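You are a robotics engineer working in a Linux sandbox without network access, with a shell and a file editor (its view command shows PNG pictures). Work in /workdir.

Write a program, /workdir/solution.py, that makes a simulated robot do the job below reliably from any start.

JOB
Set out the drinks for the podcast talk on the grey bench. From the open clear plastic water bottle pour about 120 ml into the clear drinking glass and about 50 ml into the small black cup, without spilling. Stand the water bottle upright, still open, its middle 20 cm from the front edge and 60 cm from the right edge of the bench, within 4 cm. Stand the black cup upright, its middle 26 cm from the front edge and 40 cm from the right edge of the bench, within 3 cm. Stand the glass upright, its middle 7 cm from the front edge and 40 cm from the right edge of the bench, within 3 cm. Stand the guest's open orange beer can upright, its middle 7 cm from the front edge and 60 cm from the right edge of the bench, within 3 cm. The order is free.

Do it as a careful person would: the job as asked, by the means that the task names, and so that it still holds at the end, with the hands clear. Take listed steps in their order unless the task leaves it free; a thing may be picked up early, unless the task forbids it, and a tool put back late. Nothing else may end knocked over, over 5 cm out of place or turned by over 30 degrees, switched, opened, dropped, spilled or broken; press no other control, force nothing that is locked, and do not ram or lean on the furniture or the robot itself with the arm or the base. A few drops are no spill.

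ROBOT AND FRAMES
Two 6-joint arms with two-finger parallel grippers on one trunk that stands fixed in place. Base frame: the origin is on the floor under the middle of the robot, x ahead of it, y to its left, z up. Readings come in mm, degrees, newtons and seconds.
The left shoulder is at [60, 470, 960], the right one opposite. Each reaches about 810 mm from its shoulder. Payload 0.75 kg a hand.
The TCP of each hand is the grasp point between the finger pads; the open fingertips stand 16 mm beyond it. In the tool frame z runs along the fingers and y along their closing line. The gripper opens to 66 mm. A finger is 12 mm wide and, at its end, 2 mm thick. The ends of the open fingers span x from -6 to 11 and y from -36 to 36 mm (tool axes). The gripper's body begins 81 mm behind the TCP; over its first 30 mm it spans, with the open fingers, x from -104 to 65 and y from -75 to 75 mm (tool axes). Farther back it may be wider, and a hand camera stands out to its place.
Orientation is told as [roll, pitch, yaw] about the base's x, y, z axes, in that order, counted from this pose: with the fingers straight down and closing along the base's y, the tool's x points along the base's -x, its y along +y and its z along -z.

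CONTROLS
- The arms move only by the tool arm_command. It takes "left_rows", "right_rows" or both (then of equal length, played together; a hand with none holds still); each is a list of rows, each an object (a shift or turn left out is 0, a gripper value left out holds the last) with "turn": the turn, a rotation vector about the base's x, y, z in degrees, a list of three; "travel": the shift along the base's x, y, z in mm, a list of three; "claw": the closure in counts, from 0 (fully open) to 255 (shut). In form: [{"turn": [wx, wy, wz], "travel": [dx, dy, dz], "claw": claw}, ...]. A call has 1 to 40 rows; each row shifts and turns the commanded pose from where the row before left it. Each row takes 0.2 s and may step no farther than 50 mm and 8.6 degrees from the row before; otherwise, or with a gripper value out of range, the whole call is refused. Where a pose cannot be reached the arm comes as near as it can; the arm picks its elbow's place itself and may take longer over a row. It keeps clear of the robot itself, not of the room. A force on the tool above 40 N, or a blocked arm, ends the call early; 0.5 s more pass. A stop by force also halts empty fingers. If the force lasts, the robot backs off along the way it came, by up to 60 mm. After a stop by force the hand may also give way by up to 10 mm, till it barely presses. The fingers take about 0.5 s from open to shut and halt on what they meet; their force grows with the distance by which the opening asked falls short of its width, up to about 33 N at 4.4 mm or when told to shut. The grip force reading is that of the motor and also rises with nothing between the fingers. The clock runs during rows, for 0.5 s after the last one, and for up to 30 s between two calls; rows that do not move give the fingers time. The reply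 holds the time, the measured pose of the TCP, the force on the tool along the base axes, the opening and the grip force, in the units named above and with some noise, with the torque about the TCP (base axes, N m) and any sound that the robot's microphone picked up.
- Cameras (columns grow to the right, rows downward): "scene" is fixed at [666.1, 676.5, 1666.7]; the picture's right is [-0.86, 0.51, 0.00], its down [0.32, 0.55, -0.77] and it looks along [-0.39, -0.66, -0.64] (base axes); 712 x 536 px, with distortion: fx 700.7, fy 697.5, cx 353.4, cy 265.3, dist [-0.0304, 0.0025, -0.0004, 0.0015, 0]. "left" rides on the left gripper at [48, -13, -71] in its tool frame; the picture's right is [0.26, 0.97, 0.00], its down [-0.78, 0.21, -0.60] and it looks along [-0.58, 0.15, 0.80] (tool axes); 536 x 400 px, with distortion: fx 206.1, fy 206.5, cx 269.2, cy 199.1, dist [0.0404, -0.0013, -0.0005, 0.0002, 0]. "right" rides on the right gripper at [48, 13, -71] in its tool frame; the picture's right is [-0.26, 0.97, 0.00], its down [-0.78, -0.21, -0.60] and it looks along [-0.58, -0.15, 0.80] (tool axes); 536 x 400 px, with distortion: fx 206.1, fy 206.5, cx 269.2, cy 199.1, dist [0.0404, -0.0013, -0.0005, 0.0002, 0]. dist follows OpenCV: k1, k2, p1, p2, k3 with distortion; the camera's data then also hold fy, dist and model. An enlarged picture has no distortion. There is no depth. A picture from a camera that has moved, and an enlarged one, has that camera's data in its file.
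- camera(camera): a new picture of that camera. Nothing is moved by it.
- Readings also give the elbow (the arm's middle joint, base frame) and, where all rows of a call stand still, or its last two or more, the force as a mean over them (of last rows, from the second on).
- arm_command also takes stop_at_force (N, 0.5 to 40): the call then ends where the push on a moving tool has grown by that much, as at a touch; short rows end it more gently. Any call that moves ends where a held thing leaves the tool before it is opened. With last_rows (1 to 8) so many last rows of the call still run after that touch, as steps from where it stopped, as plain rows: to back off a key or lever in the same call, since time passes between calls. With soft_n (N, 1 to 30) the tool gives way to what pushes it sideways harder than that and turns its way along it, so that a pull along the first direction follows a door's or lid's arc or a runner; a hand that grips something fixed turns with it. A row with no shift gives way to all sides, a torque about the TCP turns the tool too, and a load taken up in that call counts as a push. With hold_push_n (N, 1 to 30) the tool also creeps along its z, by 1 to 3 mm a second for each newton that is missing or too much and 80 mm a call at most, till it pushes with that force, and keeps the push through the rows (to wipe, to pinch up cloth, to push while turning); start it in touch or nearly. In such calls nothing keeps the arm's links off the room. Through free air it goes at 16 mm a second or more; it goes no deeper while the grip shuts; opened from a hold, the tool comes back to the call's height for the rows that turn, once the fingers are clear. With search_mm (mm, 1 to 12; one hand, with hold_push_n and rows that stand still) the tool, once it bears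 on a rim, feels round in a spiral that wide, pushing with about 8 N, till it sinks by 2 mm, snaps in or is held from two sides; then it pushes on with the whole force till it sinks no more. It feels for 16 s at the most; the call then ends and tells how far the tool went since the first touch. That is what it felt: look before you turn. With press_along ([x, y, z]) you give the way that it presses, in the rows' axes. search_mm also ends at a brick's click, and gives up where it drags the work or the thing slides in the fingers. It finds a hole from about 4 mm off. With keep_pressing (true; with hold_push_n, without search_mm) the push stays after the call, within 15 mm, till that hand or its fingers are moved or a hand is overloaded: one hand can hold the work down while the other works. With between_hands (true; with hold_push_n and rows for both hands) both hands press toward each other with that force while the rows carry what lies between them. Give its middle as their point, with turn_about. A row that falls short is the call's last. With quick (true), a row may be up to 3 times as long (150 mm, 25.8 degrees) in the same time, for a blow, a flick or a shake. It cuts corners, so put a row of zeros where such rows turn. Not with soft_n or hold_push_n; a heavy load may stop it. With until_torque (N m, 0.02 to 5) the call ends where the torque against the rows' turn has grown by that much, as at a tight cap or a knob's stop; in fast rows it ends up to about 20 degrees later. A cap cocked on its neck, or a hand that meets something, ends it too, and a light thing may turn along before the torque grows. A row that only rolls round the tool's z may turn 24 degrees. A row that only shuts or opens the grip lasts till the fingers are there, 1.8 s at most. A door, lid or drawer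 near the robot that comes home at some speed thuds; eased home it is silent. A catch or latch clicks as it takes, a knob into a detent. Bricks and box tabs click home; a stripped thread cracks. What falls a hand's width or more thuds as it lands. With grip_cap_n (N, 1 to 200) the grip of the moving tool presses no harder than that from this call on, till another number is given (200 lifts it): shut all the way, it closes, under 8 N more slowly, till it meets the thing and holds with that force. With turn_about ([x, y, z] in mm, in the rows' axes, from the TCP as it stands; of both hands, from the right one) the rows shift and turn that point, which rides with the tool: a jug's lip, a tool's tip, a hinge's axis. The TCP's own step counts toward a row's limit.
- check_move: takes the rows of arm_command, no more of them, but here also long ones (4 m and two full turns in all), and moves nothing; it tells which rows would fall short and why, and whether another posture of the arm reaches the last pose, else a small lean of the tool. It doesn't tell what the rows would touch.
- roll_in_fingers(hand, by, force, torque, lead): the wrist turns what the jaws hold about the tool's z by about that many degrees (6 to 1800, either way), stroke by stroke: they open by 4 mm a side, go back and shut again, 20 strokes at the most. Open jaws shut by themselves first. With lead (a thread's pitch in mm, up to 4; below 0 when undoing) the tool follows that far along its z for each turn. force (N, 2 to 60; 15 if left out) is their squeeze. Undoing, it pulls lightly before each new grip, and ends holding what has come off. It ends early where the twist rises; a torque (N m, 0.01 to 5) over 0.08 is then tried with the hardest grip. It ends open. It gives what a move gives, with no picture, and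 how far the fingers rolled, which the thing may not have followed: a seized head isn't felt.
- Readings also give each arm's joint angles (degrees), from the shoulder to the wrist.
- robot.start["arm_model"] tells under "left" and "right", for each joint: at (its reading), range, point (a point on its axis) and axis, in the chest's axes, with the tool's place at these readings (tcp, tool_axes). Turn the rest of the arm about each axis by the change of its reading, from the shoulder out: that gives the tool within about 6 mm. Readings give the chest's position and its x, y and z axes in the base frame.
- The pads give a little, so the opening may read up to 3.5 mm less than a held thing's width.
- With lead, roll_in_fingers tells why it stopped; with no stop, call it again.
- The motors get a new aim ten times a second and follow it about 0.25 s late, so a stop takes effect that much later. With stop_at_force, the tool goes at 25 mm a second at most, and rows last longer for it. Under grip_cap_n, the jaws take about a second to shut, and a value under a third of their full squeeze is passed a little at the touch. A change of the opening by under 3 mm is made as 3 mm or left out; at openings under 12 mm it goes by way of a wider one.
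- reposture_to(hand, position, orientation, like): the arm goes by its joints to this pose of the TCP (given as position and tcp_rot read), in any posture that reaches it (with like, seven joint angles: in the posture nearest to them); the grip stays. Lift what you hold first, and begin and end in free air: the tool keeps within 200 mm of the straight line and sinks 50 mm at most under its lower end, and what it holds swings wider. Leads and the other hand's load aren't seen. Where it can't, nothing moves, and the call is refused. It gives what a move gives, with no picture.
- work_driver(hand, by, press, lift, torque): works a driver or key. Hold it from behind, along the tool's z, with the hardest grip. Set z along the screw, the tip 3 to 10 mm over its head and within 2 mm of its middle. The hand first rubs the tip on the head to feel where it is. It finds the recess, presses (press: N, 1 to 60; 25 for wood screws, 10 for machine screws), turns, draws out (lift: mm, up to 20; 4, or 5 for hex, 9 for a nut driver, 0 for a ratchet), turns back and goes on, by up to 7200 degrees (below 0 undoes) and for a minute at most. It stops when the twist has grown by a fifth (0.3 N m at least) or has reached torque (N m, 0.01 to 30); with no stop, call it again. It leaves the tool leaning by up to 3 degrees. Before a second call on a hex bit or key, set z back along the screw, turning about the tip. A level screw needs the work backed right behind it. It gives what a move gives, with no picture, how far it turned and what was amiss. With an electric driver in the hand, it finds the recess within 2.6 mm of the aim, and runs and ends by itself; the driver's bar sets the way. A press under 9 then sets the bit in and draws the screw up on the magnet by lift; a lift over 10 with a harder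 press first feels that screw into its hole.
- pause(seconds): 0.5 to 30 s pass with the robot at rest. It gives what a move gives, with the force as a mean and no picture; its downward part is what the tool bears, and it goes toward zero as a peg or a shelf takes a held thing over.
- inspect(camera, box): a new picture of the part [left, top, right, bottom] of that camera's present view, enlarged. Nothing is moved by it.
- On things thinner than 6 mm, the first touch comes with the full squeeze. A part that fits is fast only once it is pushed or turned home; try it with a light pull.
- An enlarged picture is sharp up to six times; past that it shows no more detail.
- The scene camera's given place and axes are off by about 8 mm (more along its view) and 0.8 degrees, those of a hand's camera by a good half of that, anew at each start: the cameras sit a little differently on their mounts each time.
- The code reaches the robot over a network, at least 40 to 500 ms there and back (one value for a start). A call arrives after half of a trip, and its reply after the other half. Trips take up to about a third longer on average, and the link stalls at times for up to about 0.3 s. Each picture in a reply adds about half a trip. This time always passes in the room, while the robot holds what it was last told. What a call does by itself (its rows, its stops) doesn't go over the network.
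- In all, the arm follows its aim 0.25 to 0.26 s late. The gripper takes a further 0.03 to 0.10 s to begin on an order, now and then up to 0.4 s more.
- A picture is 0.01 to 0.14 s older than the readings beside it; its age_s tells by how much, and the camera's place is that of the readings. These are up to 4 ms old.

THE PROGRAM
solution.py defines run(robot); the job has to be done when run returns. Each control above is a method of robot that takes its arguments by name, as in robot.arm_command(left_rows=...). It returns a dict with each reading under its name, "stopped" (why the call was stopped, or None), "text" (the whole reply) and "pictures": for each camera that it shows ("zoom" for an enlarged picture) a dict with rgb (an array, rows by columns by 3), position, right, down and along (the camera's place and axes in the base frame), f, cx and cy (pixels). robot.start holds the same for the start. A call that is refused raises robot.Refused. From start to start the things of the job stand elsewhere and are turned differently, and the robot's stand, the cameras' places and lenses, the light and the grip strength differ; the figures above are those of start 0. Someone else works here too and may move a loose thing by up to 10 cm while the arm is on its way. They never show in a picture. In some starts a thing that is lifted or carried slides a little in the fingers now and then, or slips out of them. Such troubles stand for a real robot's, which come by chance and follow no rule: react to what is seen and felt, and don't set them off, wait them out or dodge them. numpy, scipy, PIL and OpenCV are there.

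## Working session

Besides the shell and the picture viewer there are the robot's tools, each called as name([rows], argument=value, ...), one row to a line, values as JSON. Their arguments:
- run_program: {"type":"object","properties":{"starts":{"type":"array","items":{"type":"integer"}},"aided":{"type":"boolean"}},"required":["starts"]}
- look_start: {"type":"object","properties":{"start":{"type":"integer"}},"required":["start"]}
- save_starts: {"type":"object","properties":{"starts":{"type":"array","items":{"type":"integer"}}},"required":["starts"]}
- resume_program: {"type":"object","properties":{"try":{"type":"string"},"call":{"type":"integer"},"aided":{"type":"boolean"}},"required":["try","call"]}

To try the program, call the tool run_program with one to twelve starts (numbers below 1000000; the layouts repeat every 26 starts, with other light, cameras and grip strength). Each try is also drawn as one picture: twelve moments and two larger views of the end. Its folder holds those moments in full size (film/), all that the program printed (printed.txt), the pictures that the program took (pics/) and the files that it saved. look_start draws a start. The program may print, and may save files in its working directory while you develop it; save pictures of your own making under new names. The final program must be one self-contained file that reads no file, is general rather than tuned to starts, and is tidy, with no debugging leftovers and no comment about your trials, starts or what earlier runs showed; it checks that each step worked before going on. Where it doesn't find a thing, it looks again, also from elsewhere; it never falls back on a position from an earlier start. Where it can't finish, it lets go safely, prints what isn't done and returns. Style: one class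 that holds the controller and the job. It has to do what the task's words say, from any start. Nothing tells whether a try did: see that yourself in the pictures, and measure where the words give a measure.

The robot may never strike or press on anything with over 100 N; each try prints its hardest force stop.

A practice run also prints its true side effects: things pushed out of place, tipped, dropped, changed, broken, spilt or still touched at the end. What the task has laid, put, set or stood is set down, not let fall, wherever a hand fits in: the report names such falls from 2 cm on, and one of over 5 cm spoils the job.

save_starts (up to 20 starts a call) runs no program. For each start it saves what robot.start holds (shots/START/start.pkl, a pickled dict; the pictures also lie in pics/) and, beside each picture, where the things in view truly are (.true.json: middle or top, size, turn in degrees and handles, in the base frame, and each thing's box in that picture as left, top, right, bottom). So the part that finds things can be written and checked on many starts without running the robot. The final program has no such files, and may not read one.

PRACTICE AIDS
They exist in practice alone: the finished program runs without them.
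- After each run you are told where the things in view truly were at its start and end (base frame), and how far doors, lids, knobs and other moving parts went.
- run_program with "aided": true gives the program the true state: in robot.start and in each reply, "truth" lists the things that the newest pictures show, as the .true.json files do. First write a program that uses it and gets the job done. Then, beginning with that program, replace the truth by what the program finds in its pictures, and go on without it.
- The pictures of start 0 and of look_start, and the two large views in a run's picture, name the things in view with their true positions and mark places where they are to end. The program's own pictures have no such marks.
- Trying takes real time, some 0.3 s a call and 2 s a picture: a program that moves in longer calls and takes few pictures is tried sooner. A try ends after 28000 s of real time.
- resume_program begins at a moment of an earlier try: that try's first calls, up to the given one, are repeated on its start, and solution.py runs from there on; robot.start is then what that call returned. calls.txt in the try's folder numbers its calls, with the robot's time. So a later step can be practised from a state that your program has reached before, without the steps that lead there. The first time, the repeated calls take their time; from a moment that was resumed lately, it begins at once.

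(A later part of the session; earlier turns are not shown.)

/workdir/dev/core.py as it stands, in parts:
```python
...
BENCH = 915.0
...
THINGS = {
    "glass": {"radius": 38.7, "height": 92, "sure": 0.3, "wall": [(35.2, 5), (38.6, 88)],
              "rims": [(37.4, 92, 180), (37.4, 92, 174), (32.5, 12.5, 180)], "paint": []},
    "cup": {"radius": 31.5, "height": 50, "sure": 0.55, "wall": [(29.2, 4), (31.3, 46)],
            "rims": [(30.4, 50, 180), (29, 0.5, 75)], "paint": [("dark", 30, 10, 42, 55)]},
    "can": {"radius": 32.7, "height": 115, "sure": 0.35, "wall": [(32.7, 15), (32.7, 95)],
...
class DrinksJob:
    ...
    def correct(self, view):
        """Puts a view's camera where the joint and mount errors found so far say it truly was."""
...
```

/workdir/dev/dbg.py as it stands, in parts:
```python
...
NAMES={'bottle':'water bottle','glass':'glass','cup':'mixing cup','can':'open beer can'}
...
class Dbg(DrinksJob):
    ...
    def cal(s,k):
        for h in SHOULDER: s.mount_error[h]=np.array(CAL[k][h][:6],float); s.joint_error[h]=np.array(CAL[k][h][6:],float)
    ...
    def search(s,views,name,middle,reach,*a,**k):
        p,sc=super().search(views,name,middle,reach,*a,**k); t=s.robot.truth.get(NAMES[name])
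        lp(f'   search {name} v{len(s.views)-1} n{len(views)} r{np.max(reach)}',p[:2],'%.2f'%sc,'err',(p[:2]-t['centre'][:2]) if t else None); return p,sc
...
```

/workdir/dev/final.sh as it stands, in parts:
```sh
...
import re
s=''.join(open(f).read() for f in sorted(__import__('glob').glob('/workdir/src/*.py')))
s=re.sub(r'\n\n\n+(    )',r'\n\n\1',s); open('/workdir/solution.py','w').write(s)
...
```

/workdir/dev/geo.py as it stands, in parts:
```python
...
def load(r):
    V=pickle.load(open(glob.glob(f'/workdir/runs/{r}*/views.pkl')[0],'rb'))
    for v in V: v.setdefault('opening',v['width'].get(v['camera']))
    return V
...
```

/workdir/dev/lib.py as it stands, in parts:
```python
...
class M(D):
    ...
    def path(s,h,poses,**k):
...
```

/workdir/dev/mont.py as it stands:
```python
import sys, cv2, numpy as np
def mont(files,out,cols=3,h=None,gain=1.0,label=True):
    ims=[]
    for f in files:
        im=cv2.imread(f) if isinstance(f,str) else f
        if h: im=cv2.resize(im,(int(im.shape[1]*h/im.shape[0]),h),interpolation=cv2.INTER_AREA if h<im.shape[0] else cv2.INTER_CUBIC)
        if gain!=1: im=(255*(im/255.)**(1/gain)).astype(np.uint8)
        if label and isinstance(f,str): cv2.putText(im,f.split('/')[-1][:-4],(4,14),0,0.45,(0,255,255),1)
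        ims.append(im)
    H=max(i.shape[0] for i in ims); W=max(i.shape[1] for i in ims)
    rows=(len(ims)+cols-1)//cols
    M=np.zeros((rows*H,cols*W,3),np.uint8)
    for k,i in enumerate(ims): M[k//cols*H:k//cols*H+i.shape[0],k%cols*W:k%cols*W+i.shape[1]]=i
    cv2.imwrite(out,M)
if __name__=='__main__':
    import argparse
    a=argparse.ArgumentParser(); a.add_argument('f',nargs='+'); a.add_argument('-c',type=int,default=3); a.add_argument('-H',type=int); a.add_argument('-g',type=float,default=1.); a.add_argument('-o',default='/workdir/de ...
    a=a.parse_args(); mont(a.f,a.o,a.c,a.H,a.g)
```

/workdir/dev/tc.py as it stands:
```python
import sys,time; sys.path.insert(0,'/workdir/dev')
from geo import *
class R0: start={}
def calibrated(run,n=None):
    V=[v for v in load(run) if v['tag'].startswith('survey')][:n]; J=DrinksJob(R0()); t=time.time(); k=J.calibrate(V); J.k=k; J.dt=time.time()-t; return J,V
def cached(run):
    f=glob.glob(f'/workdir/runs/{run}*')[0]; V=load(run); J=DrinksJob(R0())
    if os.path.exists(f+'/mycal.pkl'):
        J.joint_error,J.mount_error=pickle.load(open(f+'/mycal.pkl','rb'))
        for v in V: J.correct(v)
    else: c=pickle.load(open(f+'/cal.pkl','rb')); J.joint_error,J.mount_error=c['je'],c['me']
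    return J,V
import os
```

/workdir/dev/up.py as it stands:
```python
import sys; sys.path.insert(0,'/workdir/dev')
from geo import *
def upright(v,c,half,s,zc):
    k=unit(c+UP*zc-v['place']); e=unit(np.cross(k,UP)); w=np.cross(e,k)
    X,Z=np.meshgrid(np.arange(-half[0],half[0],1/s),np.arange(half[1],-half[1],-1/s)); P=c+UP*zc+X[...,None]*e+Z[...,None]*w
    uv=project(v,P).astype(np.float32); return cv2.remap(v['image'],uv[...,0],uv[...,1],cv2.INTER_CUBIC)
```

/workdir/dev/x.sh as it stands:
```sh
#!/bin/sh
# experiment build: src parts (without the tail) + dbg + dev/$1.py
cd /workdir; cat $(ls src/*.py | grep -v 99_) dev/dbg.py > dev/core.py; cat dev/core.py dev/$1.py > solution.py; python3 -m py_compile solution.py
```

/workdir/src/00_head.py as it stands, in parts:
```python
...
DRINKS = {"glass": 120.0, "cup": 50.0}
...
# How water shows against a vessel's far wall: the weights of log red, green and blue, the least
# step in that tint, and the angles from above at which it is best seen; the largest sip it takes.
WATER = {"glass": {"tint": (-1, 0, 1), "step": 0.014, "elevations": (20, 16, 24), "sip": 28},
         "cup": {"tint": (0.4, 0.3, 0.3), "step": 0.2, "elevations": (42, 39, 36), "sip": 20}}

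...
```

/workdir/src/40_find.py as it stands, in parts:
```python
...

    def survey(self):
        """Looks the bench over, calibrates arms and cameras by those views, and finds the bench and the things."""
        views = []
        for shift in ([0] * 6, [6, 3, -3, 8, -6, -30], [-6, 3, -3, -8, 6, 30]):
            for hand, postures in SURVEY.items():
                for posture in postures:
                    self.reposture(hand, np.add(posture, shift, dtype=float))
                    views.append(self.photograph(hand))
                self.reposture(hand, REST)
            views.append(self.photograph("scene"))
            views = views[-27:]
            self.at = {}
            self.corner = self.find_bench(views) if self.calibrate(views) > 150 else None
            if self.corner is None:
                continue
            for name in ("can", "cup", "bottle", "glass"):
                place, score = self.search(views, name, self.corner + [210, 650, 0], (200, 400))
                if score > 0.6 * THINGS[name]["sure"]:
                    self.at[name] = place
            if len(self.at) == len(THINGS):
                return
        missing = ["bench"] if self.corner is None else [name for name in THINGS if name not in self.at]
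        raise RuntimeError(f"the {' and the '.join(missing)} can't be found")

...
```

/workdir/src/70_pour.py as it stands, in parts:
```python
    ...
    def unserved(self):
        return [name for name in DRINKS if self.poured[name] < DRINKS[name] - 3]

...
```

```bash
cd /workdir && ls runs | tail -12; cat dev/geo.py; grep -n "calib\|bench\|search\|PICK\|PUT\|WATCH" runs/041_start144/log.txt | cut -c1-260 | head -150; cat runs/041_start144/*.txt | grep -i -A12 "truly" | head -40
```

```text
037_start61
037_start71
038_start138
038_start140
038_start141
038_start142
039_start58
040_start58
041_start143
041_start144
041_start146
041_start29
import sys,glob,pickle; sys.path.insert(0,'/workdir/dev')
from core import *
from mont import mont
def load(r):
    V=pickle.load(open(glob.glob(f'/workdir/runs/{r}*/views.pkl')[0],'rb'))
    for v in V: v.setdefault('opening',v['width'].get(v['camera']))
    return V
def rect(v,c,x0,x1,z0,z1,s=4):
    """view resampled on the upright plane through the axis at c that faces the camera"""
    k=unit((c-v['place'])*[1,1,0]); e=np.cross(k,UP)
    X,Z=np.meshgrid(np.arange(x0,x1,1/s),np.arange(z1,z0,-1/s)); P=c+X[...,None]*e+Z[...,None]*UP
    uv=project(v,P).astype(np.float32); return cv2.remap(v['image'],uv[...,0],uv[...,1],cv2.INTER_CUBIC)
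def norm8(im,g=1.4): im=im.astype(np.float32); return (255*np.clip(im/np.percentile(im,99.5),0,1)**(1/g)).astype(np.uint8)
def circ(c,r,z,n=90):
    a=np.linspace(0,2*np.pi,n); return c+np.c_[r*np.cos(a),r*np.sin(a),np.full(n,z)]
def dots(im,v,P,col=(255,0,0),s=1):
    for u in project(v,P)*s+(s-1)/2: cv2.circle(im,tuple(np.round(np.clip(u,-9999,9999)*8).astype(int)),6,col,-1,cv2.LINE_AA,3)
20:calib 1064 {'left': array([-0.3,  0.1, -0.2,  0.6,  2.8, -3.6]), 'right': array([-0.8,  0.1, -0.2,  2.9,  2.2, -2.9])} {'left': array([-2.6,  0. , -0.2,  0.5, -0.8,  0. ]), 'right': array([-4.4,  2.4,  0.3, -0.1,  0.4, -0.2]), 'scene': array([  4.3, -16.7, 
21:bench [ 232. -648.  915.] [ 240. -650.]
22:   search can v17 n18 r400 [272.2  79. ] 0.70 err [-7.8 -1. ]
23:   search cup v17 n18 r400 [ 269.6 -144.6] 0.70 err [-7.4  2.4]
24:   search bottle v17 n18 r400 [508.8 -48.6] 0.40 err [-7.2  2.4]
25:   search glass v17 n18 r400 [ 544.6 -162.8] 0.36 err [-7.4  3.2]
28:   search can v20 n3 r8 [272.6  80.8] 0.65 err [-7.4  0.8]
29:   search cup v20 n3 r8 [ 271.8 -152.4] 0.83 err [-5.2 -5.4]
30:   search bottle v20 n3 r8 [510. -48.] 0.40 err [-6.  3.]
31:   search glass v20 n3 r8 [ 544.8 -163.2] 0.28 err [-7.2  2.8]
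32:   search glass v20 n3 r130 [ 552.4 -176. ] 0.29 err [  0.4 -10. ]
35:   search can v23 n3 r8 [281.4  71. ] 0.59 err [ 1.4 -9. ]
36:   search cup v23 n3 r8 [ 274.8 -154. ] 0.95 err [-2.2 -7. ]
37:   search bottle v23 n3 r8 [509.8 -48.6] 0.43 err [-6.2  2.4]
38:   search glass v23 n3 r8 [ 547.4 -165.6] 0.38 err [-4.6  0.4]
39:   search glass v23 n3 r130 [ 553.4 -175.8] 0.44 err [ 1.4 -9.8]
40:PICK cup [  0.  -30.4  42. ] dip 60.0 az 55.79
43:   search can v26 n3 r8 [273.4  79. ] 0.62 err [-6.6 -1. ]
44:   search cup v26 n3 r8 [ 271.  -150.8] 0.71 err [-6.  -3.8]
45:   search cup v26 n3 r130 [ 270.4 -150. ] 0.71 err [-6.6 -3. ]
46:   search bottle v26 n3 r8 [509.8 -48. ] 0.39 err [-6.2  3. ]
47:   search glass v26 n3 r8 [ 553.2 -176.8] 0.37 err [  1.2 -10.8]
48:   search glass v26 n3 r130 [ 553.2 -176.8] 0.37 err [  1.2 -10.8]
50:WATCH 20 cup v 27 [-1.8  6.1  1.6] err [-7.8  2.3  1.6]
52:WATCH 11 cup v 28 [0.5 1.1 3.8] err [-7.3  3.5  3.8]
56:PICKED True
67:PUT cup [ 493.1 -247.8  915. ]
71:   search can v31 n3 r8 [272.6  80.8] 0.66 err [-7.4  0.8]
72:   search bottle v31 n3 r8 [509.8 -48. ] 0.41 err [-6.2  3. ]
73:   search glass v31 n3 r8 [ 552.8 -176.4] 0.29 err [  0.8 -10.4]
74:   search glass v31 n3 r130 [ 552.8 -176.4] 0.29 err [  0.8 -10.4]
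75:   search cup v31 n3 r8 [ 501.9 -258.8] 0.83 err [ 0.9 -8.8]
78:   search can v34 n3 r8 [281.6  70.8] 0.58 err [ 1.6 -9.2]
79:   search bottle v34 n3 r8 [516.8 -58. ] 0.47 err [ 0.8 -7. ]
80:   search glass v34 n3 r8 [ 553.6 -176. ] 0.43 err [  1.6 -10. ]
81:   search cup v34 n3 r8 [ 501.9 -259. ] 0.76 err [ 0.9 -9. ]
82:PICK glass [  0.  -37.4  84. ] dip 60.0 az 10.78
85:   search can v37 n3 r8 [273.6  78.6] 0.61 err [-6.4 -1.4]
86:   search bottle v37 n3 r8 [516.8 -58.8] 0.49 err [ 0.8 -7.8]
87:   search glass v37 n3 r8 [ 553.2 -176.6] 0.30 err [  1.2 -10.6]
88:   search glass v37 n3 r130 [ 545.  -162.6] 0.35 err [-7.   3.4]
89:   search cup v37 n3 r8 [ 501.7 -258.8] 0.96 err [ 0.7 -8.8]
90:PICKED False
94:   search can v40 n3 r8 [272.6  80.4] 0.65 err [-7.4  0.4]
95:   search bottle v40 n3 r8 [517.  -58.6] 0.39 err [ 1.  -7.6]
96:   search glass v40 n3 r8 [ 552.8 -175.8] 0.30 err [ 0.8 -9.8]
97:   search glass v40 n3 r130 [ 552.8 -175.8] 0.30 err [ 0.8 -9.8]
98:   search cup v40 n3 r8 [ 501.7 -258.8] 0.83 err [ 0.7 -8.8]
99:PICK glass [  0.  -37.4  84. ] dip 60.0 az 10.84
102:   search can v43 n3 r8 [273.6  79. ] 0.61 err [-6.4 -1. ]
103:   search bottle v43 n3 r8 [517. -59.] 0.48 err [ 1. -8.]
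104:   search glass v43 n3 r8 [ 553.4 -176.6] 0.30 err [  1.4 -10.6]
105:   search glass v43 n3 r130 [ 544.4 -162.8] 0.33 err [-7.6  3.2]
106:   search cup v43 n3 r8 [ 501.7 -258.6] 0.94 err [ 0.7 -8.6]
108:WATCH 20 glass v 44 [-9.2 13.2  2.5] err [-7.8  2.6  2.5]
110:WATCH 11 glass v 45 [-0.5  0.1  2.1] err [-8.3  2.8  2.1]
114:PICKED True
125:PUT glass [ 301.5 -248.6  915. ]
129:   search can v48 n3 r8 [272.6  80.6] 0.67 err [-7.4  0.6]
130:   search bottle v48 n3 r8 [510.2 -48.2] 0.43 err [-5.8  2.8]
131:   search cup v48 n3 r8 [ 501.7 -259. ] 0.83 err [ 0.7 -9. ]
132:   search glass v48 n3 r8 [ 314.9 -260.4] 0.55 err [ 0.9 -9.4]
133:PICK glass [  0.  -37.4  84. ] dip 60.0 az 39.42
136:   search can v51 n3 r8 [272.2  80.8] 0.68 err [-7.8  0.8]
137:   search bottle v51 n3 r8 [510.  -49.2] 0.42 err [-6.   1.8]
138:   search cup v51 n3 r8 [ 501.7 -259. ] 0.83 err [ 0.7 -9. ]
139:   search glass v51 n3 r8 [ 305.1 -248.6] 0.44 err [-8.9  2.4]
140:PICKED False
144:   search can v54 n3 r8 [272.   81.4] 0.65 err [-8.   1.4]
145:   search bottle v54 n3 r8 [509.8 -47.6] 0.41 err [-6.2  3.4]
146:   search cup v54 n3 r8 [ 501.7 -258.8] 0.82 err [ 0.7 -8.8]
147:   search glass v54 n3 r8 [ 314.7 -260.6] 0.55 err [ 0.7 -9.6]
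148:PICK glass [  0.  -37.4  84. ] dip 60.0 az 39.42
151:   search can v57 n3 r8 [272.6  79.6] 0.71 err [-7.4 -0.4]
152:   search bottle v57 n3 r8 [510.8 -49.8] 0.42 err [-5.2  1.2]
153:   search cup v57 n3 r8 [ 501.7 -258.8] 0.83 err [ 0.7 -8.8]
154:   search glass v57 n3 r8 [ 305.9 -248.8] 0.46 err [-8.1  2.2]
156:WATCH 20 glass v 58 [-0.1  0.2  1.9] err [-8.2  2.4  1.9]
158:WATCH 11 glass v 59 [0.3 0.6 2.1] err [-7.9  3.   2.1]
162:PICKED True
173:PUT glass [ 301.8 -247.3  915. ]
177:   search can v62 n3 r8 [272.6  80.6] 0.67 err [-7.4  0.6]
178:   search bottle v62 n3 r8 [510.2 -48.4] 0.42 err [-5.8  2.6]
179:   search cup v62 n3 r8 [ 501.7 -258.8] 0.83 err [ 0.7 -8.8]
180:   search glass v62 n3 r8 [ 315.4 -261.1] 0.56 err [ 1.4 -9.1]
181:PICK glass [  0.  -37.4  84. ] dip 60.0 az 39.28
184:   search can v65 n3 r8 [272.6  80.4] 0.69 err [-7.4  0.4]
185:   search bottle v65 n3 r8 [510.6 -50. ] 0.41 err [-5.4  1. ]
186:   search cup v65 n3 r8 [ 501.7 -258.8] 0.83 err [ 0.7 -8.8]
187:   search glass v65 n3 r8 [ 306.  -248.9] 0.43 err [-8.   3.1]
188:PICKED False
192:   search can v68 n3 r8 [272.4  80.8] 0.67 err [-7.6  0.8]
193:   search bottle v68 n3 r8 [510.4 -48.4] 0.41 err [-5.6  2.6]
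194:   search cup v68 n3 r8 [ 501.7 -258.8] 0.84 err [ 0.7 -8.8]
195:   search glass v68 n3 r8 [ 315.4 -261.3] 0.56 err [ 1.4 -9.3]
196:PICK glass [  0.  -37.4  84. ] dip 60.0 az 39.25
199:   search can v71 n3 r8 [272.2  80.6] 0.67 err [-7.8  0.6]
200:   search bottle v71 n3 r8 [511.8 -51.6] 0.41 err [-4.2 -0.6]
201:   search cup v71 n3 r8 [ 501.7 -258.8] 0.83 err [ 0.7 -8.8]
202:   search glass v71 n3 r8 [ 315.8 -260.5] 0.37 err [ 1.8 -8.5]
203:   search glass v71 n3 r130 [ 305.6 -249.3] 0.43 err [-8.4  2.7]
205:WATCH 20 glass v 72 [-9.7 11.6  1.7] err [-7.9  3.1  1.7]
207:WATCH 11 glass v 73 [ 0.2 -0.1  2.1] err [-7.7  3.   2.1]
211:PICKED True
222:PUT glass [ 302.  -247.8  915. ]
226:   search can v76 n3 r8 [272.4  80.8] 0.67 err [-7.6  0.8]
227:   search bottle v76 n3 r8 [510. -48.] 0.42 err [-6.  3.]
228:   search cup v76 n3 r8 [ 501.7 -258.8] 0.83 err [ 0.7 -8.8]
229:   search glass v76 n3 r8 [ 312.  -261.8] 0.53 err [-1.  -7.8]
230:PICK glass [  0.  -37.4  84. ] dip 60.0 az 39.56
233:   search can v79 n3 r8 [272.4  80. ] 0.70 err [-7.6 -0. ]
234:   search bottle v79 n3 r8 [510.4 -49.8] 0.42 err [-5.6  1.2]
235:   search cup v79 n3 r8 [ 501.7 -258.8] 0.83 err [ 0.7 -8.8]
236:   search glass v79 n3 r8 [ 304.4 -251.8] 0.44 err [-8.6  2.2]
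238:WATCH 20 glass v 80 [0.1 0.5 2.1] err [-8.4  2.6  2.1]
240:WATCH 11 glass v 81 [0.5 0.5 1.9] err [-8.   3.1  1.9]
244:PICKED True
255:PUT glass [ 302.  -247.4  915. ]
259:   search can v84 n3 r8 [272.4  80.8] 0.66 err [-7.6  0.8]
260:   search bottle v84 n3 r8 [509.8 -48. ] 0.41 err [-6.2  3. ]
261:   search cup v84 n3 r8 [ 501.7 -258.8] 0.82 err [ 0.7 -8.8]
262:   search glass v84 n3 r8 [ 307.2 -255.4] 0.55 err [ 1.2 -9.4]
263:PICK bottle [ 3.  0. 90.] dip 10.0 az 28.17
266:   search can v87 n3 r8 [273.2  79.2] 0.61 err [-6.8 -0.8]
267:   search bottle v87 n3 r8 [517. -59.] 0.51 err [ 1. -8.]
268:   search cup v87 n3 r8 [ 501.7 -258.8] 1.08 err [ 0.7 -8.8]
269:   search glass v87 n3 r8 [ 306.8 -255. ] 0.55 err [ 0.8 -9. ]
271:WATCH 20 bottle v 88 [-12.4  11.9   1.2] err [-11.4   3.9   1.2]
273:WATCH 11 bottle v 89 [3.2 0.6 2.1] err [-8.3  4.5  2.1]
277:PICKED True
400:PUT bottle [431.8 -46.4 915. ]
404:   search can v148 n3 r8 [272.8  80.4] 0.66 err [-7.2  0.4]
405:   search cup v148 n3 r8 [ 501.9 -258.8] 0.81 err [ 0.9 -8.8]
406:   search glass v148 n3 r8 [ 307.5 -255.8] 0.47 err [ 1.5 -9.8]
407:   search bottle v148 n3 r8 [430.8 -51. ] 0.38 err [-7.2  2. ]
408:PICK can [ 0.  0. 85.] dip 45.0 az -61.36
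411:   search can v151 n3 r8 [272.2  81.8] 0.67 err [-7.8  1.8]
412:   search cup v151 n3 r8 [ 502.1 -258.8] 0.80 err [ 1.1 -8.8]
413:   search glass v151 n3 r8 [ 307.7 -255.8] 0.44 err [ 1.7 -9.8]
414:   search bottle v151 n3 r8 [429.8 -49.6] 0.43 err [-8.2  3.4]
416:WATCH 20 can v 152 [ 0.6 -1.1  1. ] err [-7.2  0.7  1. ]
418:WATCH 11 can v 153 [-0.6  0.5  1.8] err [-7.8  1.2  1.8]
422:PICKED True
433:PUT can [302.4 -49.1 915. ]
437:   search cup v156 n3 r8 [ 501.9 -258.8] 0.80 err [ 0.9 -8.8]
438:   search glass v156 n3 r8 [ 307.7 -255.8] 0.47 err [ 1.7 -9.8]
439:   search bottle v156 n3 r8 [430.4 -50.4] 0.37 err [-7.6  2.6]
440:   search can v156 n3 r8 [304.  -48.3] 0.65 err [-7.   1.7]
```

```bash
cd /workdir && sed -n 20p runs/041_start144/log.txt; cat > dev/pc.py <<'E'
import sys; sys.path.insert(0,'/workdir/dev')
from tc import *
J,V=cached(sys.argv[1]); c=pickle.load(open(glob.glob(f'/workdir/runs/{sys.argv[1]}*')[0]+'/cal.pkl','rb')); J.corner=c['corner']
print('scene',J.mount_error['scene'])
for k in map(int,sys.argv[2:]):
    v=V[k]; out=[]
    for n in THINGS:
        t=v['truth'].get(NAMES[n])
        if not t: continue
        T=np.r_[t['centre'][:2],BENCH]; J.at={}
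        p,s=J.search([v],n,T,22); out.append(f"{n} {(p-T)[:2]} {s:.2f}")
    print(k,v['camera'],v['tag'],' | '.join(out))
E
python3 dev/pc.py 041_start144 17 18 19 20 21 22 23 24 25 26
```

```text
calib 1064 {'left': array([-0.3,  0.1, -0.2,  0.6,  2.8, -3.6]), 'right': array([-0.8,  0.1, -0.2,  2.9,  2.2, -2.9])} {'left': array([-2.6,  0. , -0.2,  0.5, -0.8,  0. ]), 'right': array([-4.4,  2.4,  0.3, -0.1,  0.4, -0.2]), 'scene': array([  4.3, -16.7,   2.9,  -0.1,   0.1,   0.1])}
scene [  4.3 -16.7   2.9  -0.1   0.1   0.1]
17 scene survey glass [  1.2 -10.6] 0.75 | cup [ 0.8 -8.8] 0.93 | can [ 1.  -9.6] 0.92 | bottle [ 1.  -9.2] 0.63
18 left survey glass [-16.6  14.8] 0.14 | cup [-5.6 -4.8] 1.28 | can [-6.6 -0.8] 0.92 | bottle [ 0.  -6.2] 0.54
19 right survey glass [-6.8  4. ] 0.53 | cup [-6.2  4. ] 0.35 | can [-7.6  4.8] 0.93 | bottle [-5.  6.] 0.60
20 scene survey glass [  1.8 -10.4] 0.79 | cup [ 0.8 -8.6] 0.99 | can [ 1.6 -9.6] 0.96 | bottle [ 1.2 -9. ] 0.78
21 left survey glass [-25.8   9. ] 0.13 | cup [-5. -4.] 1.29 | can [-6.6  0.2] 0.86 | bottle [ 3.2 -5.4] 0.38
22 right survey glass [-6.   1.6] 0.55 | cup [-28. -28.] 0.00 | can [ 13.8 -11.8] 0.01 | bottle [-6.4  3.8] 0.43
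23 scene survey glass [  2.  -10.4] 0.80 | cup [ 1.  -8.6] 0.99 | can [ 1.4 -9.4] 0.96 | bottle [ 1.2 -9. ] 0.75
24 left pick cup glass [-17.2  15. ] 0.15 | cup [-6.  -3.8] 1.24 | can [-6.6 -0.6] 0.94 | bottle [-0.4 -5.4] 0.55
25 right pick cup glass [-7.2  3.2] 0.29 | cup [-7.8  3.6] 1.08 | can [-17.2 -28. ] 0.05 | bottle [-4.2  6.8] 0.59
26 scene pick cup glass [  2.  -10.4] 0.80 | cup [ 0.8 -8.6] 0.97 | can [ 1.8 -9.6] 0.96 | bottle [ 1.4 -9.2] 0.76
```

```bash
cd /workdir && ls -d runs/*/views.pkl | tr '\n' ' '; cat > dev/pc2.py <<'E'
import sys; sys.path.insert(0,'/workdir/dev')
from tc import *
for run in sys.argv[1:]:
    J,V=cached(run); c=pickle.load(open(glob.glob(f'/workdir/runs/{run}*')[0]+'/cal.pkl','rb')); J.corner=c['corner']
    S=V[:18]
    if S[17]['camera']!='scene' or not S[17]['truth']: print(run,'skip'); continue
    for v in V[:24]: J.correct(v)
    T={n:np.r_[S[17]['truth'][NAMES[n]]['centre'][:2],BENCH] for n in THINGS if NAMES[n] in S[17]['truth']}
    J.at={}
    res={}
    for key,views in (('all',S),('L',[v for v in S if v['camera']=='left']),('R',[v for v in S if v['camera']=='right']),('S',S[17:])):
        res[key]={n:J.search(views,n,T[n],20) for n in T}
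    sh=np.median([res['all'][n][0]-res['S'][n][0] for n in T if res['S'][n][1]>THINGS[n]['sure']],0)
    print(run,'shift',sh[:2],' '.join(f"{k}{np.median([r[n][0]-T[n] for n in T],0)[:2]}" for k,r in res.items()),'Sscores',[round(float(res['S'][n][1]),2) for n in T], 'resid',[ (res['S'][n][0]+sh-res['all'][n][0])[:2].round().tolist() for n in T])
    del V,S
E
python3 dev/pc2.py 041_start144 041_start143 041_start146 041_start29 037_start58 037_start59 037_start61 037_start71
```

```text
runs/012_start10/views.pkl runs/013_start10/views.pkl runs/014_start10/views.pkl runs/015_start10/views.pkl runs/016_start10/views.pkl runs/017_start10/views.pkl runs/018_start10/views.pkl runs/019_start104/views.pkl runs/019_start111/views.pkl runs/019_start117/views.pkl runs/019_start119/views.pkl runs/020_start10/views.pkl runs/021_start30/views.pkl runs/021_start41/views.pkl runs/022_start30/views.pkl runs/023_start30/views.pkl runs/024_start30/views.pkl runs/025_start30/views.pkl runs/026_start30/views.pkl runs/027_start30/views.pkl runs/028_start32/views.pkl runs/028_start56/views.pkl runs/029_start32/views.pkl runs/030_start32/views.pkl runs/031_start32/views.pkl runs/032_start32/views.pkl runs/033_start50/views.pkl runs/033_start56/views.pkl runs/033_start67/views.pkl runs/034_start26/views.pkl runs/034_start28/views.pkl runs/034_start29/views.pkl runs/035_start29/views.pkl runs/036_start53/views.pkl runs/036_start57/views.pkl runs/036_start58/views.pkl runs/036_start59/views.pkl runs/037_start58/views.pkl runs/037_start59/views.pkl runs/037_start61/views.pkl runs/037_start71/views.pkl runs/039_start58/views.pkl runs/040_start58/views.pkl runs/041_start143/views.pkl runs/041_start144/views.pkl runs/041_start146/views.pkl runs/041_start29/views.pkl 041_start144 shift [-8.4 11.4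] all[-7.4  2.4] L[-6.9 -1.8] R[-7.8  3.9] S[ 1.  -9.4] Sscores [0.75, 0.93, 0.92, 0.63] resid [[0.0, -2.0], [-0.0, 0.0], [0.0, 3.0], [-0.0, -0.0]]
041_start143 shift [ 1.  -0.2] all[ 2.2 -0.3] L[ 3.1 -0.1] R[ 1.8 -0.1] S[1.3 0.7] Sscores [0.72, 1.15, 0.25, 0.72] resid [[0.0, 2.0], [0.0, 0.0], [9.0, 13.0], [-1.0, -1.0]]
041_start146 shift [ 1.9 -0.1] all[5.  1.8] L[ 7.5 -3.4] R[4.5 3.1] S[3.6 1.4] Sscores [0.72, 1.0, 0.99, 0.74] resid [[1.0, -0.0], [0.0, 0.0], [-0.0, 1.0], [-1.0, -2.0]]
041_start29 shift [-0.2  0.8] all[-0.1 -1. ] L[ 0.4 -2. ] R[-0.2 -1.2] S[-0.7 -1.4] Sscores [0.67, 0.43, 0.97, 0.66] resid [[0.0, -0.0], [-1.0, 1.0], [-1.0, 0.0], [0.0, 2.0]]
037_start58 shift [ 3.1 -1.4] all[-3.2  0.5] L[-2.5 -0.6] R[-2.3  1.4] S[-6.6  1.9] Sscores [0.76, 1.03, 0.97, 0.62] resid [[0.0, 1.0], [-0.0, 0.0], [2.0, -2.0], [-2.0, 0.0]]
037_start59 shift [1.7 8.5] all[-4.  -5.7] L[ -2.5 -10. ] R[-4.5 -4.2] S[ -6.3 -14.5] Sscores [0.41, 1.24, 1.07, 0.73] resid [[0.0, -1.0], [-0.0, -2.0], [-3.0, 6.0], [2.0, 1.0]]
037_start61 shift [-2.4  6. ] all[-4.6 -1.2] L[-1.5 -8.2] R[-4.9  0.1] S[-2.4 -7.8] Sscores [0.31, 1.27, 0.14, 0.63] resid [[0.0, -3.0], [0.0, 0.0], [-1.0, -2.0], [-0.0, 1.0]]
037_start71 shift [1.3 3. ] all[-4.  -0.1] L[-1.6 -7. ] R[-3.4  2.3] S[-5.  -2.9] Sscores [0.69, 1.2, 0.92, 0.75] resid [[1.0, 1.0], [-0.0, -1.0], [-0.0, 1.0], [0.0, -1.0]]
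```

```bash
cd /workdir && cp -r src /tmp/src_bak5 && cat dev/ed.py && python3 - <<'E'
import sys; sys.path.insert(0,'/workdir/dev')
def sub(f,a,b):
    p='/workdir/src/'+f; s=open(p).read(); assert s.count(a)==1,(f,a,s.count(a)); open(p,'w').write(s.replace(a,b))
sub('40_find.py','''    def survey(self):
''','''    def align(self, view):
        """Shifts the scene camera, whose place the calibration fixes least, till it sees the things where they are."""
        found = {name: self.search([view], name, place, 24) for name, place in self.at.items()}
        shifts = [self.at[name] - place for name, (place, score) in found.items() if score > THINGS[name]["sure"]]
        if shifts:
            self.mount_error["scene"][:3] += np.median(shifts, 0)

    def survey(self):
''')
sub('40_find.py','''            if len(self.at) == len(THINGS):
                return
''','''            if len(self.at) == len(THINGS):
                self.align(views[-1])
                return
''')
sub('00_head.py','''# step in that tint, and the angles from above at which it is best seen; the largest sip it takes.
WATER = {"glass": {"tint": (-1, 0, 1), "step": 0.014, "elevations": (20, 16, 24), "sip": 28},
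         "cup": {"tint": (0.4, 0.3, 0.3), "step": 0.2, "elevations": (42, 39, 36), "sip": 20}}''',
'''# step in that tint, and the angles from above at which it is best seen; the largest sip that the
# vessel takes, and the shortfall that isn't worth another one.
WATER = {"glass": {"tint": (-1, 0, 1), "step": 0.014, "elevations": (20, 16, 24), "sip": 28, "short": 5},
         "cup": {"tint": (0.4, 0.3, 0.3), "step": 0.2, "elevations": (42, 39, 36), "sip": 20, "short": 3}}''')
sub('70_pour.py','self.poured[name] < DRINKS[name] - 3]','self.poured[name] < DRINKS[name] - WATER[name]["short"]]')
E
sh dev/x.sh e18; awk 'length>120' src/*.py | wc -l
```

```text
def sub(path, old, new):
    s=open(path).read(); assert s.count(old)==1,(path,old[:50],s.count(old)); open(path,'w').write(s.replace(old,new))
def between(path, start, end, new):
    s=open(path).read(); a=s.index(start); b=s.index(end,a) if end else len(s); open(path,'w').write(s[:a]+new+s[b:])
0
```

run_program(starts=[144,147,148,150], aided=true)

```text
start 144: the program ran to its end; ended at 421 s after 281 calls; force stops 0; side effects: none; picture: runs/042_start144/film.png
truly, at the start (base frame, mm): water bottle middle [516.0, -51.0, 1021.0], turned 162.0 degrees; glass middle [552.0, -166.0, 961.0], turned -31.0 degrees; mixing cup middle [277.0, -147.0, 940.0], turned -42.0 degrees; open beer can middle [280.0, 80.0, 972.0], turned 66.0 degrees; green spray bottle trigger middle [628.0, 474.0, 1105.0], turned to -0.0 degrees (shut 0.0, open 20.0); green spray bottle middle [598.0, 463.0, 1032.0], turned -160.0 degrees; foam windscreen middle [600.0, 745.0, 1126.0], turned -90.0 degrees; hair dryer middle [617.0, 268.0, 942.0], turned -90.0 degrees; cutting comb middle [615.0, 600.0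, 917.0], turned 0.0 degrees; face towel middle [471.0, -476.0, 918.0], its own corners [[316.0, -317.0, 918.0], [313.0, -620.0, 921.0], [617.0, -628.0, 918.0], [619.0, -326.0, 918.0]], 100% lying open; desk microphone middle [600.0, 745.0, 1022.0], turned -90.0 degrees; neck brush middle [700.0, 525.0, 980.0], turned -90.0 degrees; hair dryer switch middle [612.0, 227.0, 968.0], slid to 0.0 (shut 0.0, open 12.0)
truly, at the end (base frame, mm): water bottle middle [438.0, -53.0, 1021.0], turned 169.0 degrees; glass middle [313.0, -253.0, 961.0], turned -14.0 degrees; mixing cup middle [499.0, -251.0, 940.0], turned -58.0 degrees; open beer can middle [313.0, -47.0, 972.0], turned 64.0 degrees; lid middle [500.0, 80.0, 921.0], turned -90.0 degrees; face towel middle [471.0, -476.0, 918.0], its own corners [[316.0, -317.0, 918.0], [313.0, -620.0, 921.0], [617.0, -628.0, 918.0], [619.0, -326.0, 918.0]], 100% lying open; hair dryer middle [617.0, 268.0, 942.0], turned -90.0 degrees
truly, parts that move: green spray bottle trigger turns from 0 (shut) to 20 (open) degrees: -0 at the start, -0 to -0 on the way, -0 at the end; hair dryer switch slides from 0 (shut) to 12 (open) mm: 0 at the start, 0 to 0 on the way, 0 at the end; towel warmer door turns from 0 (shut) to 88 (open) degrees: -0 at the start, -0 to -0 on the way, -0 at the end; towel warmer power key slides from 0 (shut) to 2 (open) mm: -0 at the start, -0 to -0 on the way, -0 at the end; UV steriliser power key slides from 0 (shut) to 2 (open) mm: -0 at the start, -0 to -0 on the way, -0 at the end; UV steriliser door turns from 0 (shut) to 88 (open) degrees: -0 at the start, -0 to -0 on the way, -0 at the end; stock cabinet top drawer slides from 0 (shut) to 430 (open) mm: 0 at the start, 0 to 0 on the way,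 0 at the end
Done: 121 ml in the glass, 57 ml in the cup.
{'cup': array([-2., -1.]), 'glass': array([ 4., -4.]), 'bottle': array([-3., -4.]), 'can': array([2., 1.])}

start 147: the program ran to its end; ended at 408 s after 272 calls; force stops 0; side effects: none; picture: runs/042_start147/film.png
truly, at the start (base frame, mm): water bottle middle [533.0, -26.0, 1021.0], turned -26.0 degrees; glass middle [553.0, -163.0, 961.0], turned 28.0 degrees; mixing cup middle [357.0, -153.0, 940.0], turned -98.0 degrees; open beer can middle [440.0, 156.0, 972.0], turned 53.0 degrees; green spray bottle trigger middle [678.0, 474.0, 1105.0], turned to -0.0 degrees (shut 0.0, open 20.0); green spray bottle middle [647.0, 463.0, 1032.0], turned -160.0 degrees; foam windscreen middle [650.0, 745.0, 1126.0], turned -90.0 degrees; hair dryer middle [667.0, 268.0, 942.0], turned -90.0 degrees
truly, at the end (base frame, mm): water bottle middle [485.0, -54.0, 1021.0], turned -26.0 degrees; glass middle [361.0, -251.0, 961.0], turned 36.0 degrees; mixing cup middle [546.0, -254.0, 940.0], turned -113.0 degrees; open beer can middle [360.0, -55.0, 972.0], turned 34.0 degrees; face towel middle [521.0, -476.0, 918.0], its own corners [[366.0, -317.0, 918.0], [363.0, -620.0, 921.0], [667.0, -628.0, 918.0], [669.0, -326.0, 918.0]], 100% lying open; lid middle [550.0, 80.0, 921.0], turned -90.0 degrees
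truly, parts that move: green spray bottle trigger turns from 0 (shut) to 20 (open) degrees: -0 at the start, -0 to -0 on the way, -0 at the end; towel warmer door turns from 0 (shut) to 88 (open) degrees: -0 at the start, -0 to -0 on the way, -0 at the end; UV steriliser door turns from 0 (shut) to 88 (open) degrees: -0 at the start, -0 to -0 on the way, -0 at the end; UV steriliser power key slides from 0 (shut) to 2 (open) mm: -0 at the start, -0 to -0 on the way, -0 at the end; hair dryer switch slides from 0 (shut) to 12 (open) mm: 0 at the start, 0 to 0 on the way, 0 at the end; stock cabinet top drawer slides from 0 (shut) to 430 (open) mm: 0 at the start, 0 to 0 on the way, 0 at the end; towel warmer power key slides from 0 (shut) to 2 (open) mm: -0 at the start, -0 to -0 on the way, -0 at the end
Done: 115 ml in the glass, 54 ml in the cup.
{'cup': array([-1., -5.]), 'glass': array([ 6., -2.]), 'bottle': array([-3., -3.]), 'can': array([ 2., -4.])}

start 148: the program ran to its end; ended at 552 s after 317 calls; force stops 0; side effects: none; picture: runs/042_start148/film.png
truly, at the start (base frame, mm): water bottle middle [560.0, -60.0, 1021.0], turned -1.0 degrees; glass middle [571.0, -175.0, 961.0], turned 128.0 degrees; mixing cup middle [331.0, -185.0, 940.0], turned 21.0 degrees; work bench top [610.0, 250.0, 915.0], turned -90.0 degrees; open beer can middle [353.0, 252.0, 972.0], turned -14.0 degrees; green spray bottle trigger middle [628.0, 474.0, 1105.0], turned to -0.0 degrees (shut 0.0, open 20.0); green spray bottle middle [598.0, 463.0, 1032.0], turned -160.0 degrees; hair dryer middle [617.0, 268.0, 942.0], turned -90.0 degrees; cutting comb middle [615.0, 600.0, 917.0], turned 0.0 degrees; neck brush middle [700.0, 525.0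, 980.0], turned -90.0 degrees; desk microphone middle [600.0, 745.0, 1022.0], turned -90.0 degrees; hair dryer switch middle [612.0, 227.0, 968.0], slid to 0.0 (shut 0.0, open 12.0); face towel middle [471.0, -476.0, 918.0], its own corners [[316.0, -317.0, 918.0], [313.0, -620.0, 921.0], [617.0, -628.0, 918.0], [619.0, -326.0, 918.0]], 100% lying open
truly, at the end (base frame, mm): water bottle middle [440.0, -49.0, 1021.0], turned -1.0 degrees; glass middle [313.0, -248.0, 961.0], turned 173.0 degrees; mixing cup middle [500.0, -247.0, 940.0], turned 8.0 degrees; work bench top [610.0, 250.0, 915.0], turned -90.0 degrees; open beer can middle [314.0, -60.0, 972.0], turned -40.0 degrees; lid middle [500.0, 80.0, 921.0], turned -90.0 degrees; face towel middle [471.0, -476.0, 918.0], its own corners [[316.0, -317.0, 918.0], [313.0, -620.0, 921.0], [617.0, -628.0, 918.0], [619.0, -326.0, 918.0]], 100% lying open; hair dryer middle [617.0, 268.0, 942.0], turned -90.0 degrees
truly, parts that move: green spray bottle trigger turns from 0 (shut) to 20 (open) degrees: -0 at the start, -0 to -0 on the way, -0 at the end; hair dryer switch slides from 0 (shut) to 12 (open) mm: 0 at the start, 0 to 0 on the way, 0 at the end; towel warmer door turns from 0 (shut) to 88 (open) degrees: -0 at the start, -0 to -0 on the way, -0 at the end; towel warmer power key slides from 0 (shut) to 2 (open) mm: -0 at the start, -0 to -0 on the way, -0 at the end; UV steriliser power key slides from 0 (shut) to 2 (open) mm: -0 at the start, -0 to -0 on the way, -0 at the end; UV steriliser door turns from 0 (shut) to 88 (open) degrees: -0 at the start, -0 to -0 on the way, -0 at the end; stock cabinet top drawer slides from 0 (shut) to 430 (open) mm: 0 at the start, 0 to 0 on the way, 0 at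 the end
Done: 125 ml in the glass, 51 ml in the cup.
{'cup': array([0., 1.]), 'glass': array([4., 1.]), 'bottle': array([1., 1.]), 'can': array([  4., -10.])}

start 150: the program ran to its end; ended at 563 s after 327 calls; force stops 0; side effects: none; picture: runs/042_start150/film.png
truly, at the start (base frame, mm): water bottle middle [468.0, -19.0, 1021.0], turned -144.0 degrees; glass middle [528.0, -240.0, 961.0], turned 117.0 degrees; mixing cup middle [309.0, -185.0, 940.0], turned -68.0 degrees; open beer can middle [279.0, 115.0, 972.0], turned 96.0 degrees; green spray bottle trigger middle [628.0, 474.0, 1105.0], turned to -0.0 degrees (shut 0.0, open 20.0); green spray bottle middle [598.0, 463.0, 1032.0], turned -160.0 degrees; foam windscreen middle [600.0, 745.0, 1126.0], turned -90.0 degrees; hair dryer middle [617.0, 268.0, 942.0], turned -90.0 degrees; cutting comb middle [615.0, 600.0, 917.0], turned 0.0 degrees; desk microphone middle [600.0, 745.0, 1022.0], turned -90.0 degrees; neck brush middle [700.0, 525.0, 980.0], turned -90.0 degrees; face towel middle [471.0, -476.0, 918.0], its own corners [[316.0, -317.0, 918.0], [313.0, -620.0, 921.0], [617.0, -628.0, 918.0], [619.0, -326.0, 918.0]], 100% lying open
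truly, at the end (base frame, mm): water bottle middle [439.0, -50.0, 1021.0], turned -144.0 degrees; glass middle [319.0, -252.0, 961.0], turned 138.0 degrees; mixing cup middle [499.0, -253.0, 940.0], turned -92.0 degrees; open beer can middle [307.0, -52.0, 972.0], turned 90.0 degrees; lid middle [500.0, 80.0, 921.0], turned -90.0 degrees; face towel middle [471.0, -476.0, 918.0], its own corners [[316.0, -317.0, 918.0], [313.0, -620.0, 921.0], [617.0, -628.0, 918.0], [619.0, -326.0, 918.0]], 100% lying open
truly, parts that move: green spray bottle trigger turns from 0 (shut) to 20 (open) degrees: -0 at the start, -0 to -0 on the way, -0 at the end; towel warmer door turns from 0 (shut) to 88 (open) degrees: -0 at the start, -0 to -0 on the way, -0 at the end; towel warmer power key slides from 0 (shut) to 2 (open) mm: -0 at the start, -0 to -0 on the way, -0 at the end; UV steriliser power key slides from 0 (shut) to 2 (open) mm: -0 at the start, -0 to -0 on the way, -0 at the end; UV steriliser door turns from 0 (shut) to 88 (open) degrees: -0 at the start, -0 to -0 on the way, -0 at the end; hair dryer switch slides from 0 (shut) to 12 (open) mm: 0 at the start, 0 to 0 on the way, 0 at the end; stock cabinet top drawer slides from 0 (shut) to 430 (open) mm: 0 at the start, 0 to 0 on the way, 0 at the end
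Done: 120 ml in the glass, 48 ml in the cup.
{'glass': array([10., -3.]), 'cup': array([ 1., -3.]), 'bottle': array([2., 1.]), 'can': array([-2., -1.])}
```

```bash
cd /workdir; cat dev/rep.py; python3 dev/rep.py 042 2>&1 | cut -c1-220 | head -90
```

```text
"""short report of dbg runs"""
import sys,glob,re
for f in sorted(glob.glob(f'/workdir/runs/{sys.argv[1]}*/log.txt')):
    print('=====',f.split('/')[-2]); L=open(f).read().split('\n'); out=''
    for i,l in enumerate(L):
        if l.startswith(('STOPPED','TEXT','Trace')): out+='\n  !! '+l[:170]+'\n'
        elif l.startswith('calib'): out+=l[:10]+' '
        elif l.startswith('PICK '): out+='\n'+re.sub(r'\s+',' ',l)[5:]+' '
        elif l.startswith(('PICKED','TRANSP')): out+=l.split()[0][0]+l.split()[1][0]+' '
        elif ' grip ' in l and ' 0 ->' in l: out+='w'+l.split()[5]+' '
        elif l.startswith('   truth'): out+='t'+l.split('tilt ')[1].split()[0]+' '
        elif l.startswith('PUT'):
            m=re.findall(r'-?\d+\.?\d*',l); t=re.findall(r'-?\d+\.?\d*',L[i+1]); out+='PUT(%+.0f,%+.0f) '%(float(t[0])-float(m[0]),float(t[1])-float(m[1]))
        elif l.startswith('POUR'): out+='\n  '+l.split()[1]+': '
        elif ' tip ' in l and 'water' not in l:
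            if i+1<len(L) and i+2<len(L) and ' tip ' in L[i+1]: out+=' | '+l.split('-> ')[1].split()[0]+':'
        elif l.startswith('   water'): p=l.split(); out+=' %s(%s)'%(p[-1],p[6].lstrip('0')[:4])
    print(out)
===== 042_start144
calib 1155 
cup [ 0. -30.4 42. ] dip 60.0 az 57.46 w4.8 PT t5 TT t4 PUT(+7,-5) t0 
glass [ 0. -37.4 84. ] dip 60.0 az 32.42 w5.6 PT t4 TT t4 PUT(+13,-6) t0 
bottle [ 3. 0. 90.] dip 10.0 az 28.31 w58.4 PT t0 TT t1 
  glass:  43(.004) | 66.9: 20(.007) | 75.3: 264(.012) | 79.1: 25(.007) | 81.9: 25(.030) 25(.033) | 83.2: 57(.048) 58(.054) | 84.5: 84(.051) 84(.050) | 85.2: 98(.052) 99(.052) | 86.0: 114(.059) 114(.050) | 85.9: 121(.062)
  cup:  4(.148) | 86.1: 16(1.10) 16(1.13) | 87.4: 41(1.16) 41(1.17) | 87.2: 44(1.18) 44(1.18) | 87.7: 56(1.16) 57(1.16)TT t1 PUT(+7,-6) t0 
can [ 0. 0. 85.] dip 45.0 az -61.71 w62.4 PT t1 TT t0 PUT(+12,+1) t0 
===== 042_start147
calib 1046 
cup [ 0. -30.4 42. ] dip 60.0 az 45.66 w5.5 PT t2 TT t2 PUT(-12,-2) t0 
glass [ 0. -37.4 84. ] dip 60.0 az 31.1 w4.2 PT t3 TT t3 PUT(-7,+2) t0 
bottle [ 3. 0. 90.] dip 10.0 az 27.58 w58.1 PT t0 TT t1 
  glass:  250(.012) | 66.7: 1(.003) | 74.9: 40(.004) | 79.2: 25(.032) 25(.028) | 80.7: 48(.036) 48(.037) | 81.9: 67(.035) 67(.039) | 83.5: 98(.048) 98(.045) | 83.6: 109(.050) 109(.055) | 83.7: 115(.051) 115(.054)TT t1 
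  cup:  2(1.24) | 83.8: 17(.955) 17(.947) | 85.0: 39(.940) 39(.933) | 84.8: 47(.954) 47(.937) | 85.2: 54(.944) 54(.944)TT t2 PUT(-13,-2) t0 
can [ 0. 0. 85.] dip 45.0 az -38.69 w64.0 PT t1 TT t0 PUT(-6,-2) t0 
===== 042_start148
calib 991  
cup [ 0. 30.4 42. ] dip 60.0 az 46.01 PF t0 
cup [ 0. 30.4 42. ] dip 60.0 az 37.9 w5.5 PT t1 TT t1 PUT(-3,+4) t0 
glass [ 0. -37.4 84. ] dip 60.0 az -0.34 w4.3 PT t2 TT t2 PUT(+1,+4) t0 
bottle [ 3. 0. 90.] dip 10.0 az 24.04 w58.9 PT t1 TT t1 
  glass:  27(.003) | 67.0: 27(.003) | 75.5: 211(.003) | 78.7: 42(.003) | 81.4: 45(.003) | 84.0: 32(.031) 32(.034) | 85.1: 55(.046) 56(.049) | 86.8: 87(.060) 87(.058) | 87.3: 101(.064) 101(.064) | 87.7: 113(.057) 113(.057
  cup:  3(.237) | 87.4: 12(1.10) 12(1.21) | 88.6: 34(1.04) 34(1.08) | 88.8: 40(1.05) 39(1.08) | 89.2: 46(1.00) 46(.996) | 89.1: 51(1.05) 51(1.03)TT t0 PUT(-3,+2) t0 
can [ 0. 0. 85.] dip 45.0 az -36.42 w63.2 PT t1 TT t2 PUT(-0,-9) t0 
===== 042_start150
calib 1112 
cup [ 0. -30.4 42. ] dip 60.0 az 48.75 w5.4 PT t1 TT t1 PUT(+3,-5) t0 
glass [ 0. -37.4 84. ] dip 60.0 az 26.04 w5.8 PT t3 TT t4 PUT(+7,-3) t0 
cup [ 0. 30.4 42. ] dip 60.0 az 55.33 w5.4 PT t4 TT t4 PUT(-2,-3) t0 
bottle [ 3. 0. 90.] dip 10.0 az 32.68 w57.9 PT t1 TT t1 
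  glass:  37(.002) | 66.8: 19(.002) | 75.0: 49(.002) | 79.0: 37(.003) | 81.7: 32(.003) | 84.0: 37(.004) | 86.4: 21(.029) 20(.029) | 88.1: 45(.051) 46(.048) | 89.5: 79(.065) 79(.063) | 90.6: 103(.062) 102(.065) | 90.9: 11
  cup:  1(.548) | 91.3: 20(1.00) 20(1.01) | 92.3: 41(1.00) 41(1.01) | 91.9: 41(1.02) 41(1.01) | 92.3: 45(.945) 45(.965) | 92.3: 48(.956) 48(.944)TT t1 PUT(-1,-2) t0 
can [ 0. 0. 85.] dip 45.0 az -57.89 w63.0 PT t1 TT t1 PUT(-6,-3) t0 
```

```bash
cd /workdir && cat dev/lv2.py; python3 dev/lv2.py 042_start144
```

```text
"""last level view of each vessel in each run, upright, with the height read marked"""
import sys; sys.path.insert(0,'/workdir/dev')
from up import *
class R0: start={}
J=DrinksJob(R0()); ims=[]
for f in sorted(glob.glob(f'/workdir/runs/{sys.argv[1]}*/views.pkl')):
    V=pickle.load(open(f,'rb'))
    for n in DRINKS:
        W=[v for v in V if v.get('vessel',[0])[0]==n]
        if not W: continue
        v=W[-1]; p=v['vessel'][1]; h,S=J.water_edge(v,n,p); S[h<6]=0; k=h[S.argmax()]; H=THINGS[n]['height']
        v=dict(v,image=norm8(v['image'],1.3 if n=='glass' else 2)); r=np.interp(k,*BORES[n]); b=bearing(p-v['place'])
        dots(v['image'],v,np.array([p+heading(b+a)*r+UP*k for a in (-70,-60,-50,50,60,70)]))
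        im=upright(v,p,(48,62) if n=='glass' else (36,46.5),2.6 if n=='glass' else 3.467,H/2)[...,::-1].copy(); im=cv2.resize(im,(250,322))
        cv2.putText(im,'%s %.0f ml'%(f.split('/')[-2][9:],content(n,k)),(4,14),0,.5,(0,255,255),1); ims.append(im)
mont(ims,'/workdir/dev/m.png',min(len(ims),6 if len(ims)<13 else 8))
```

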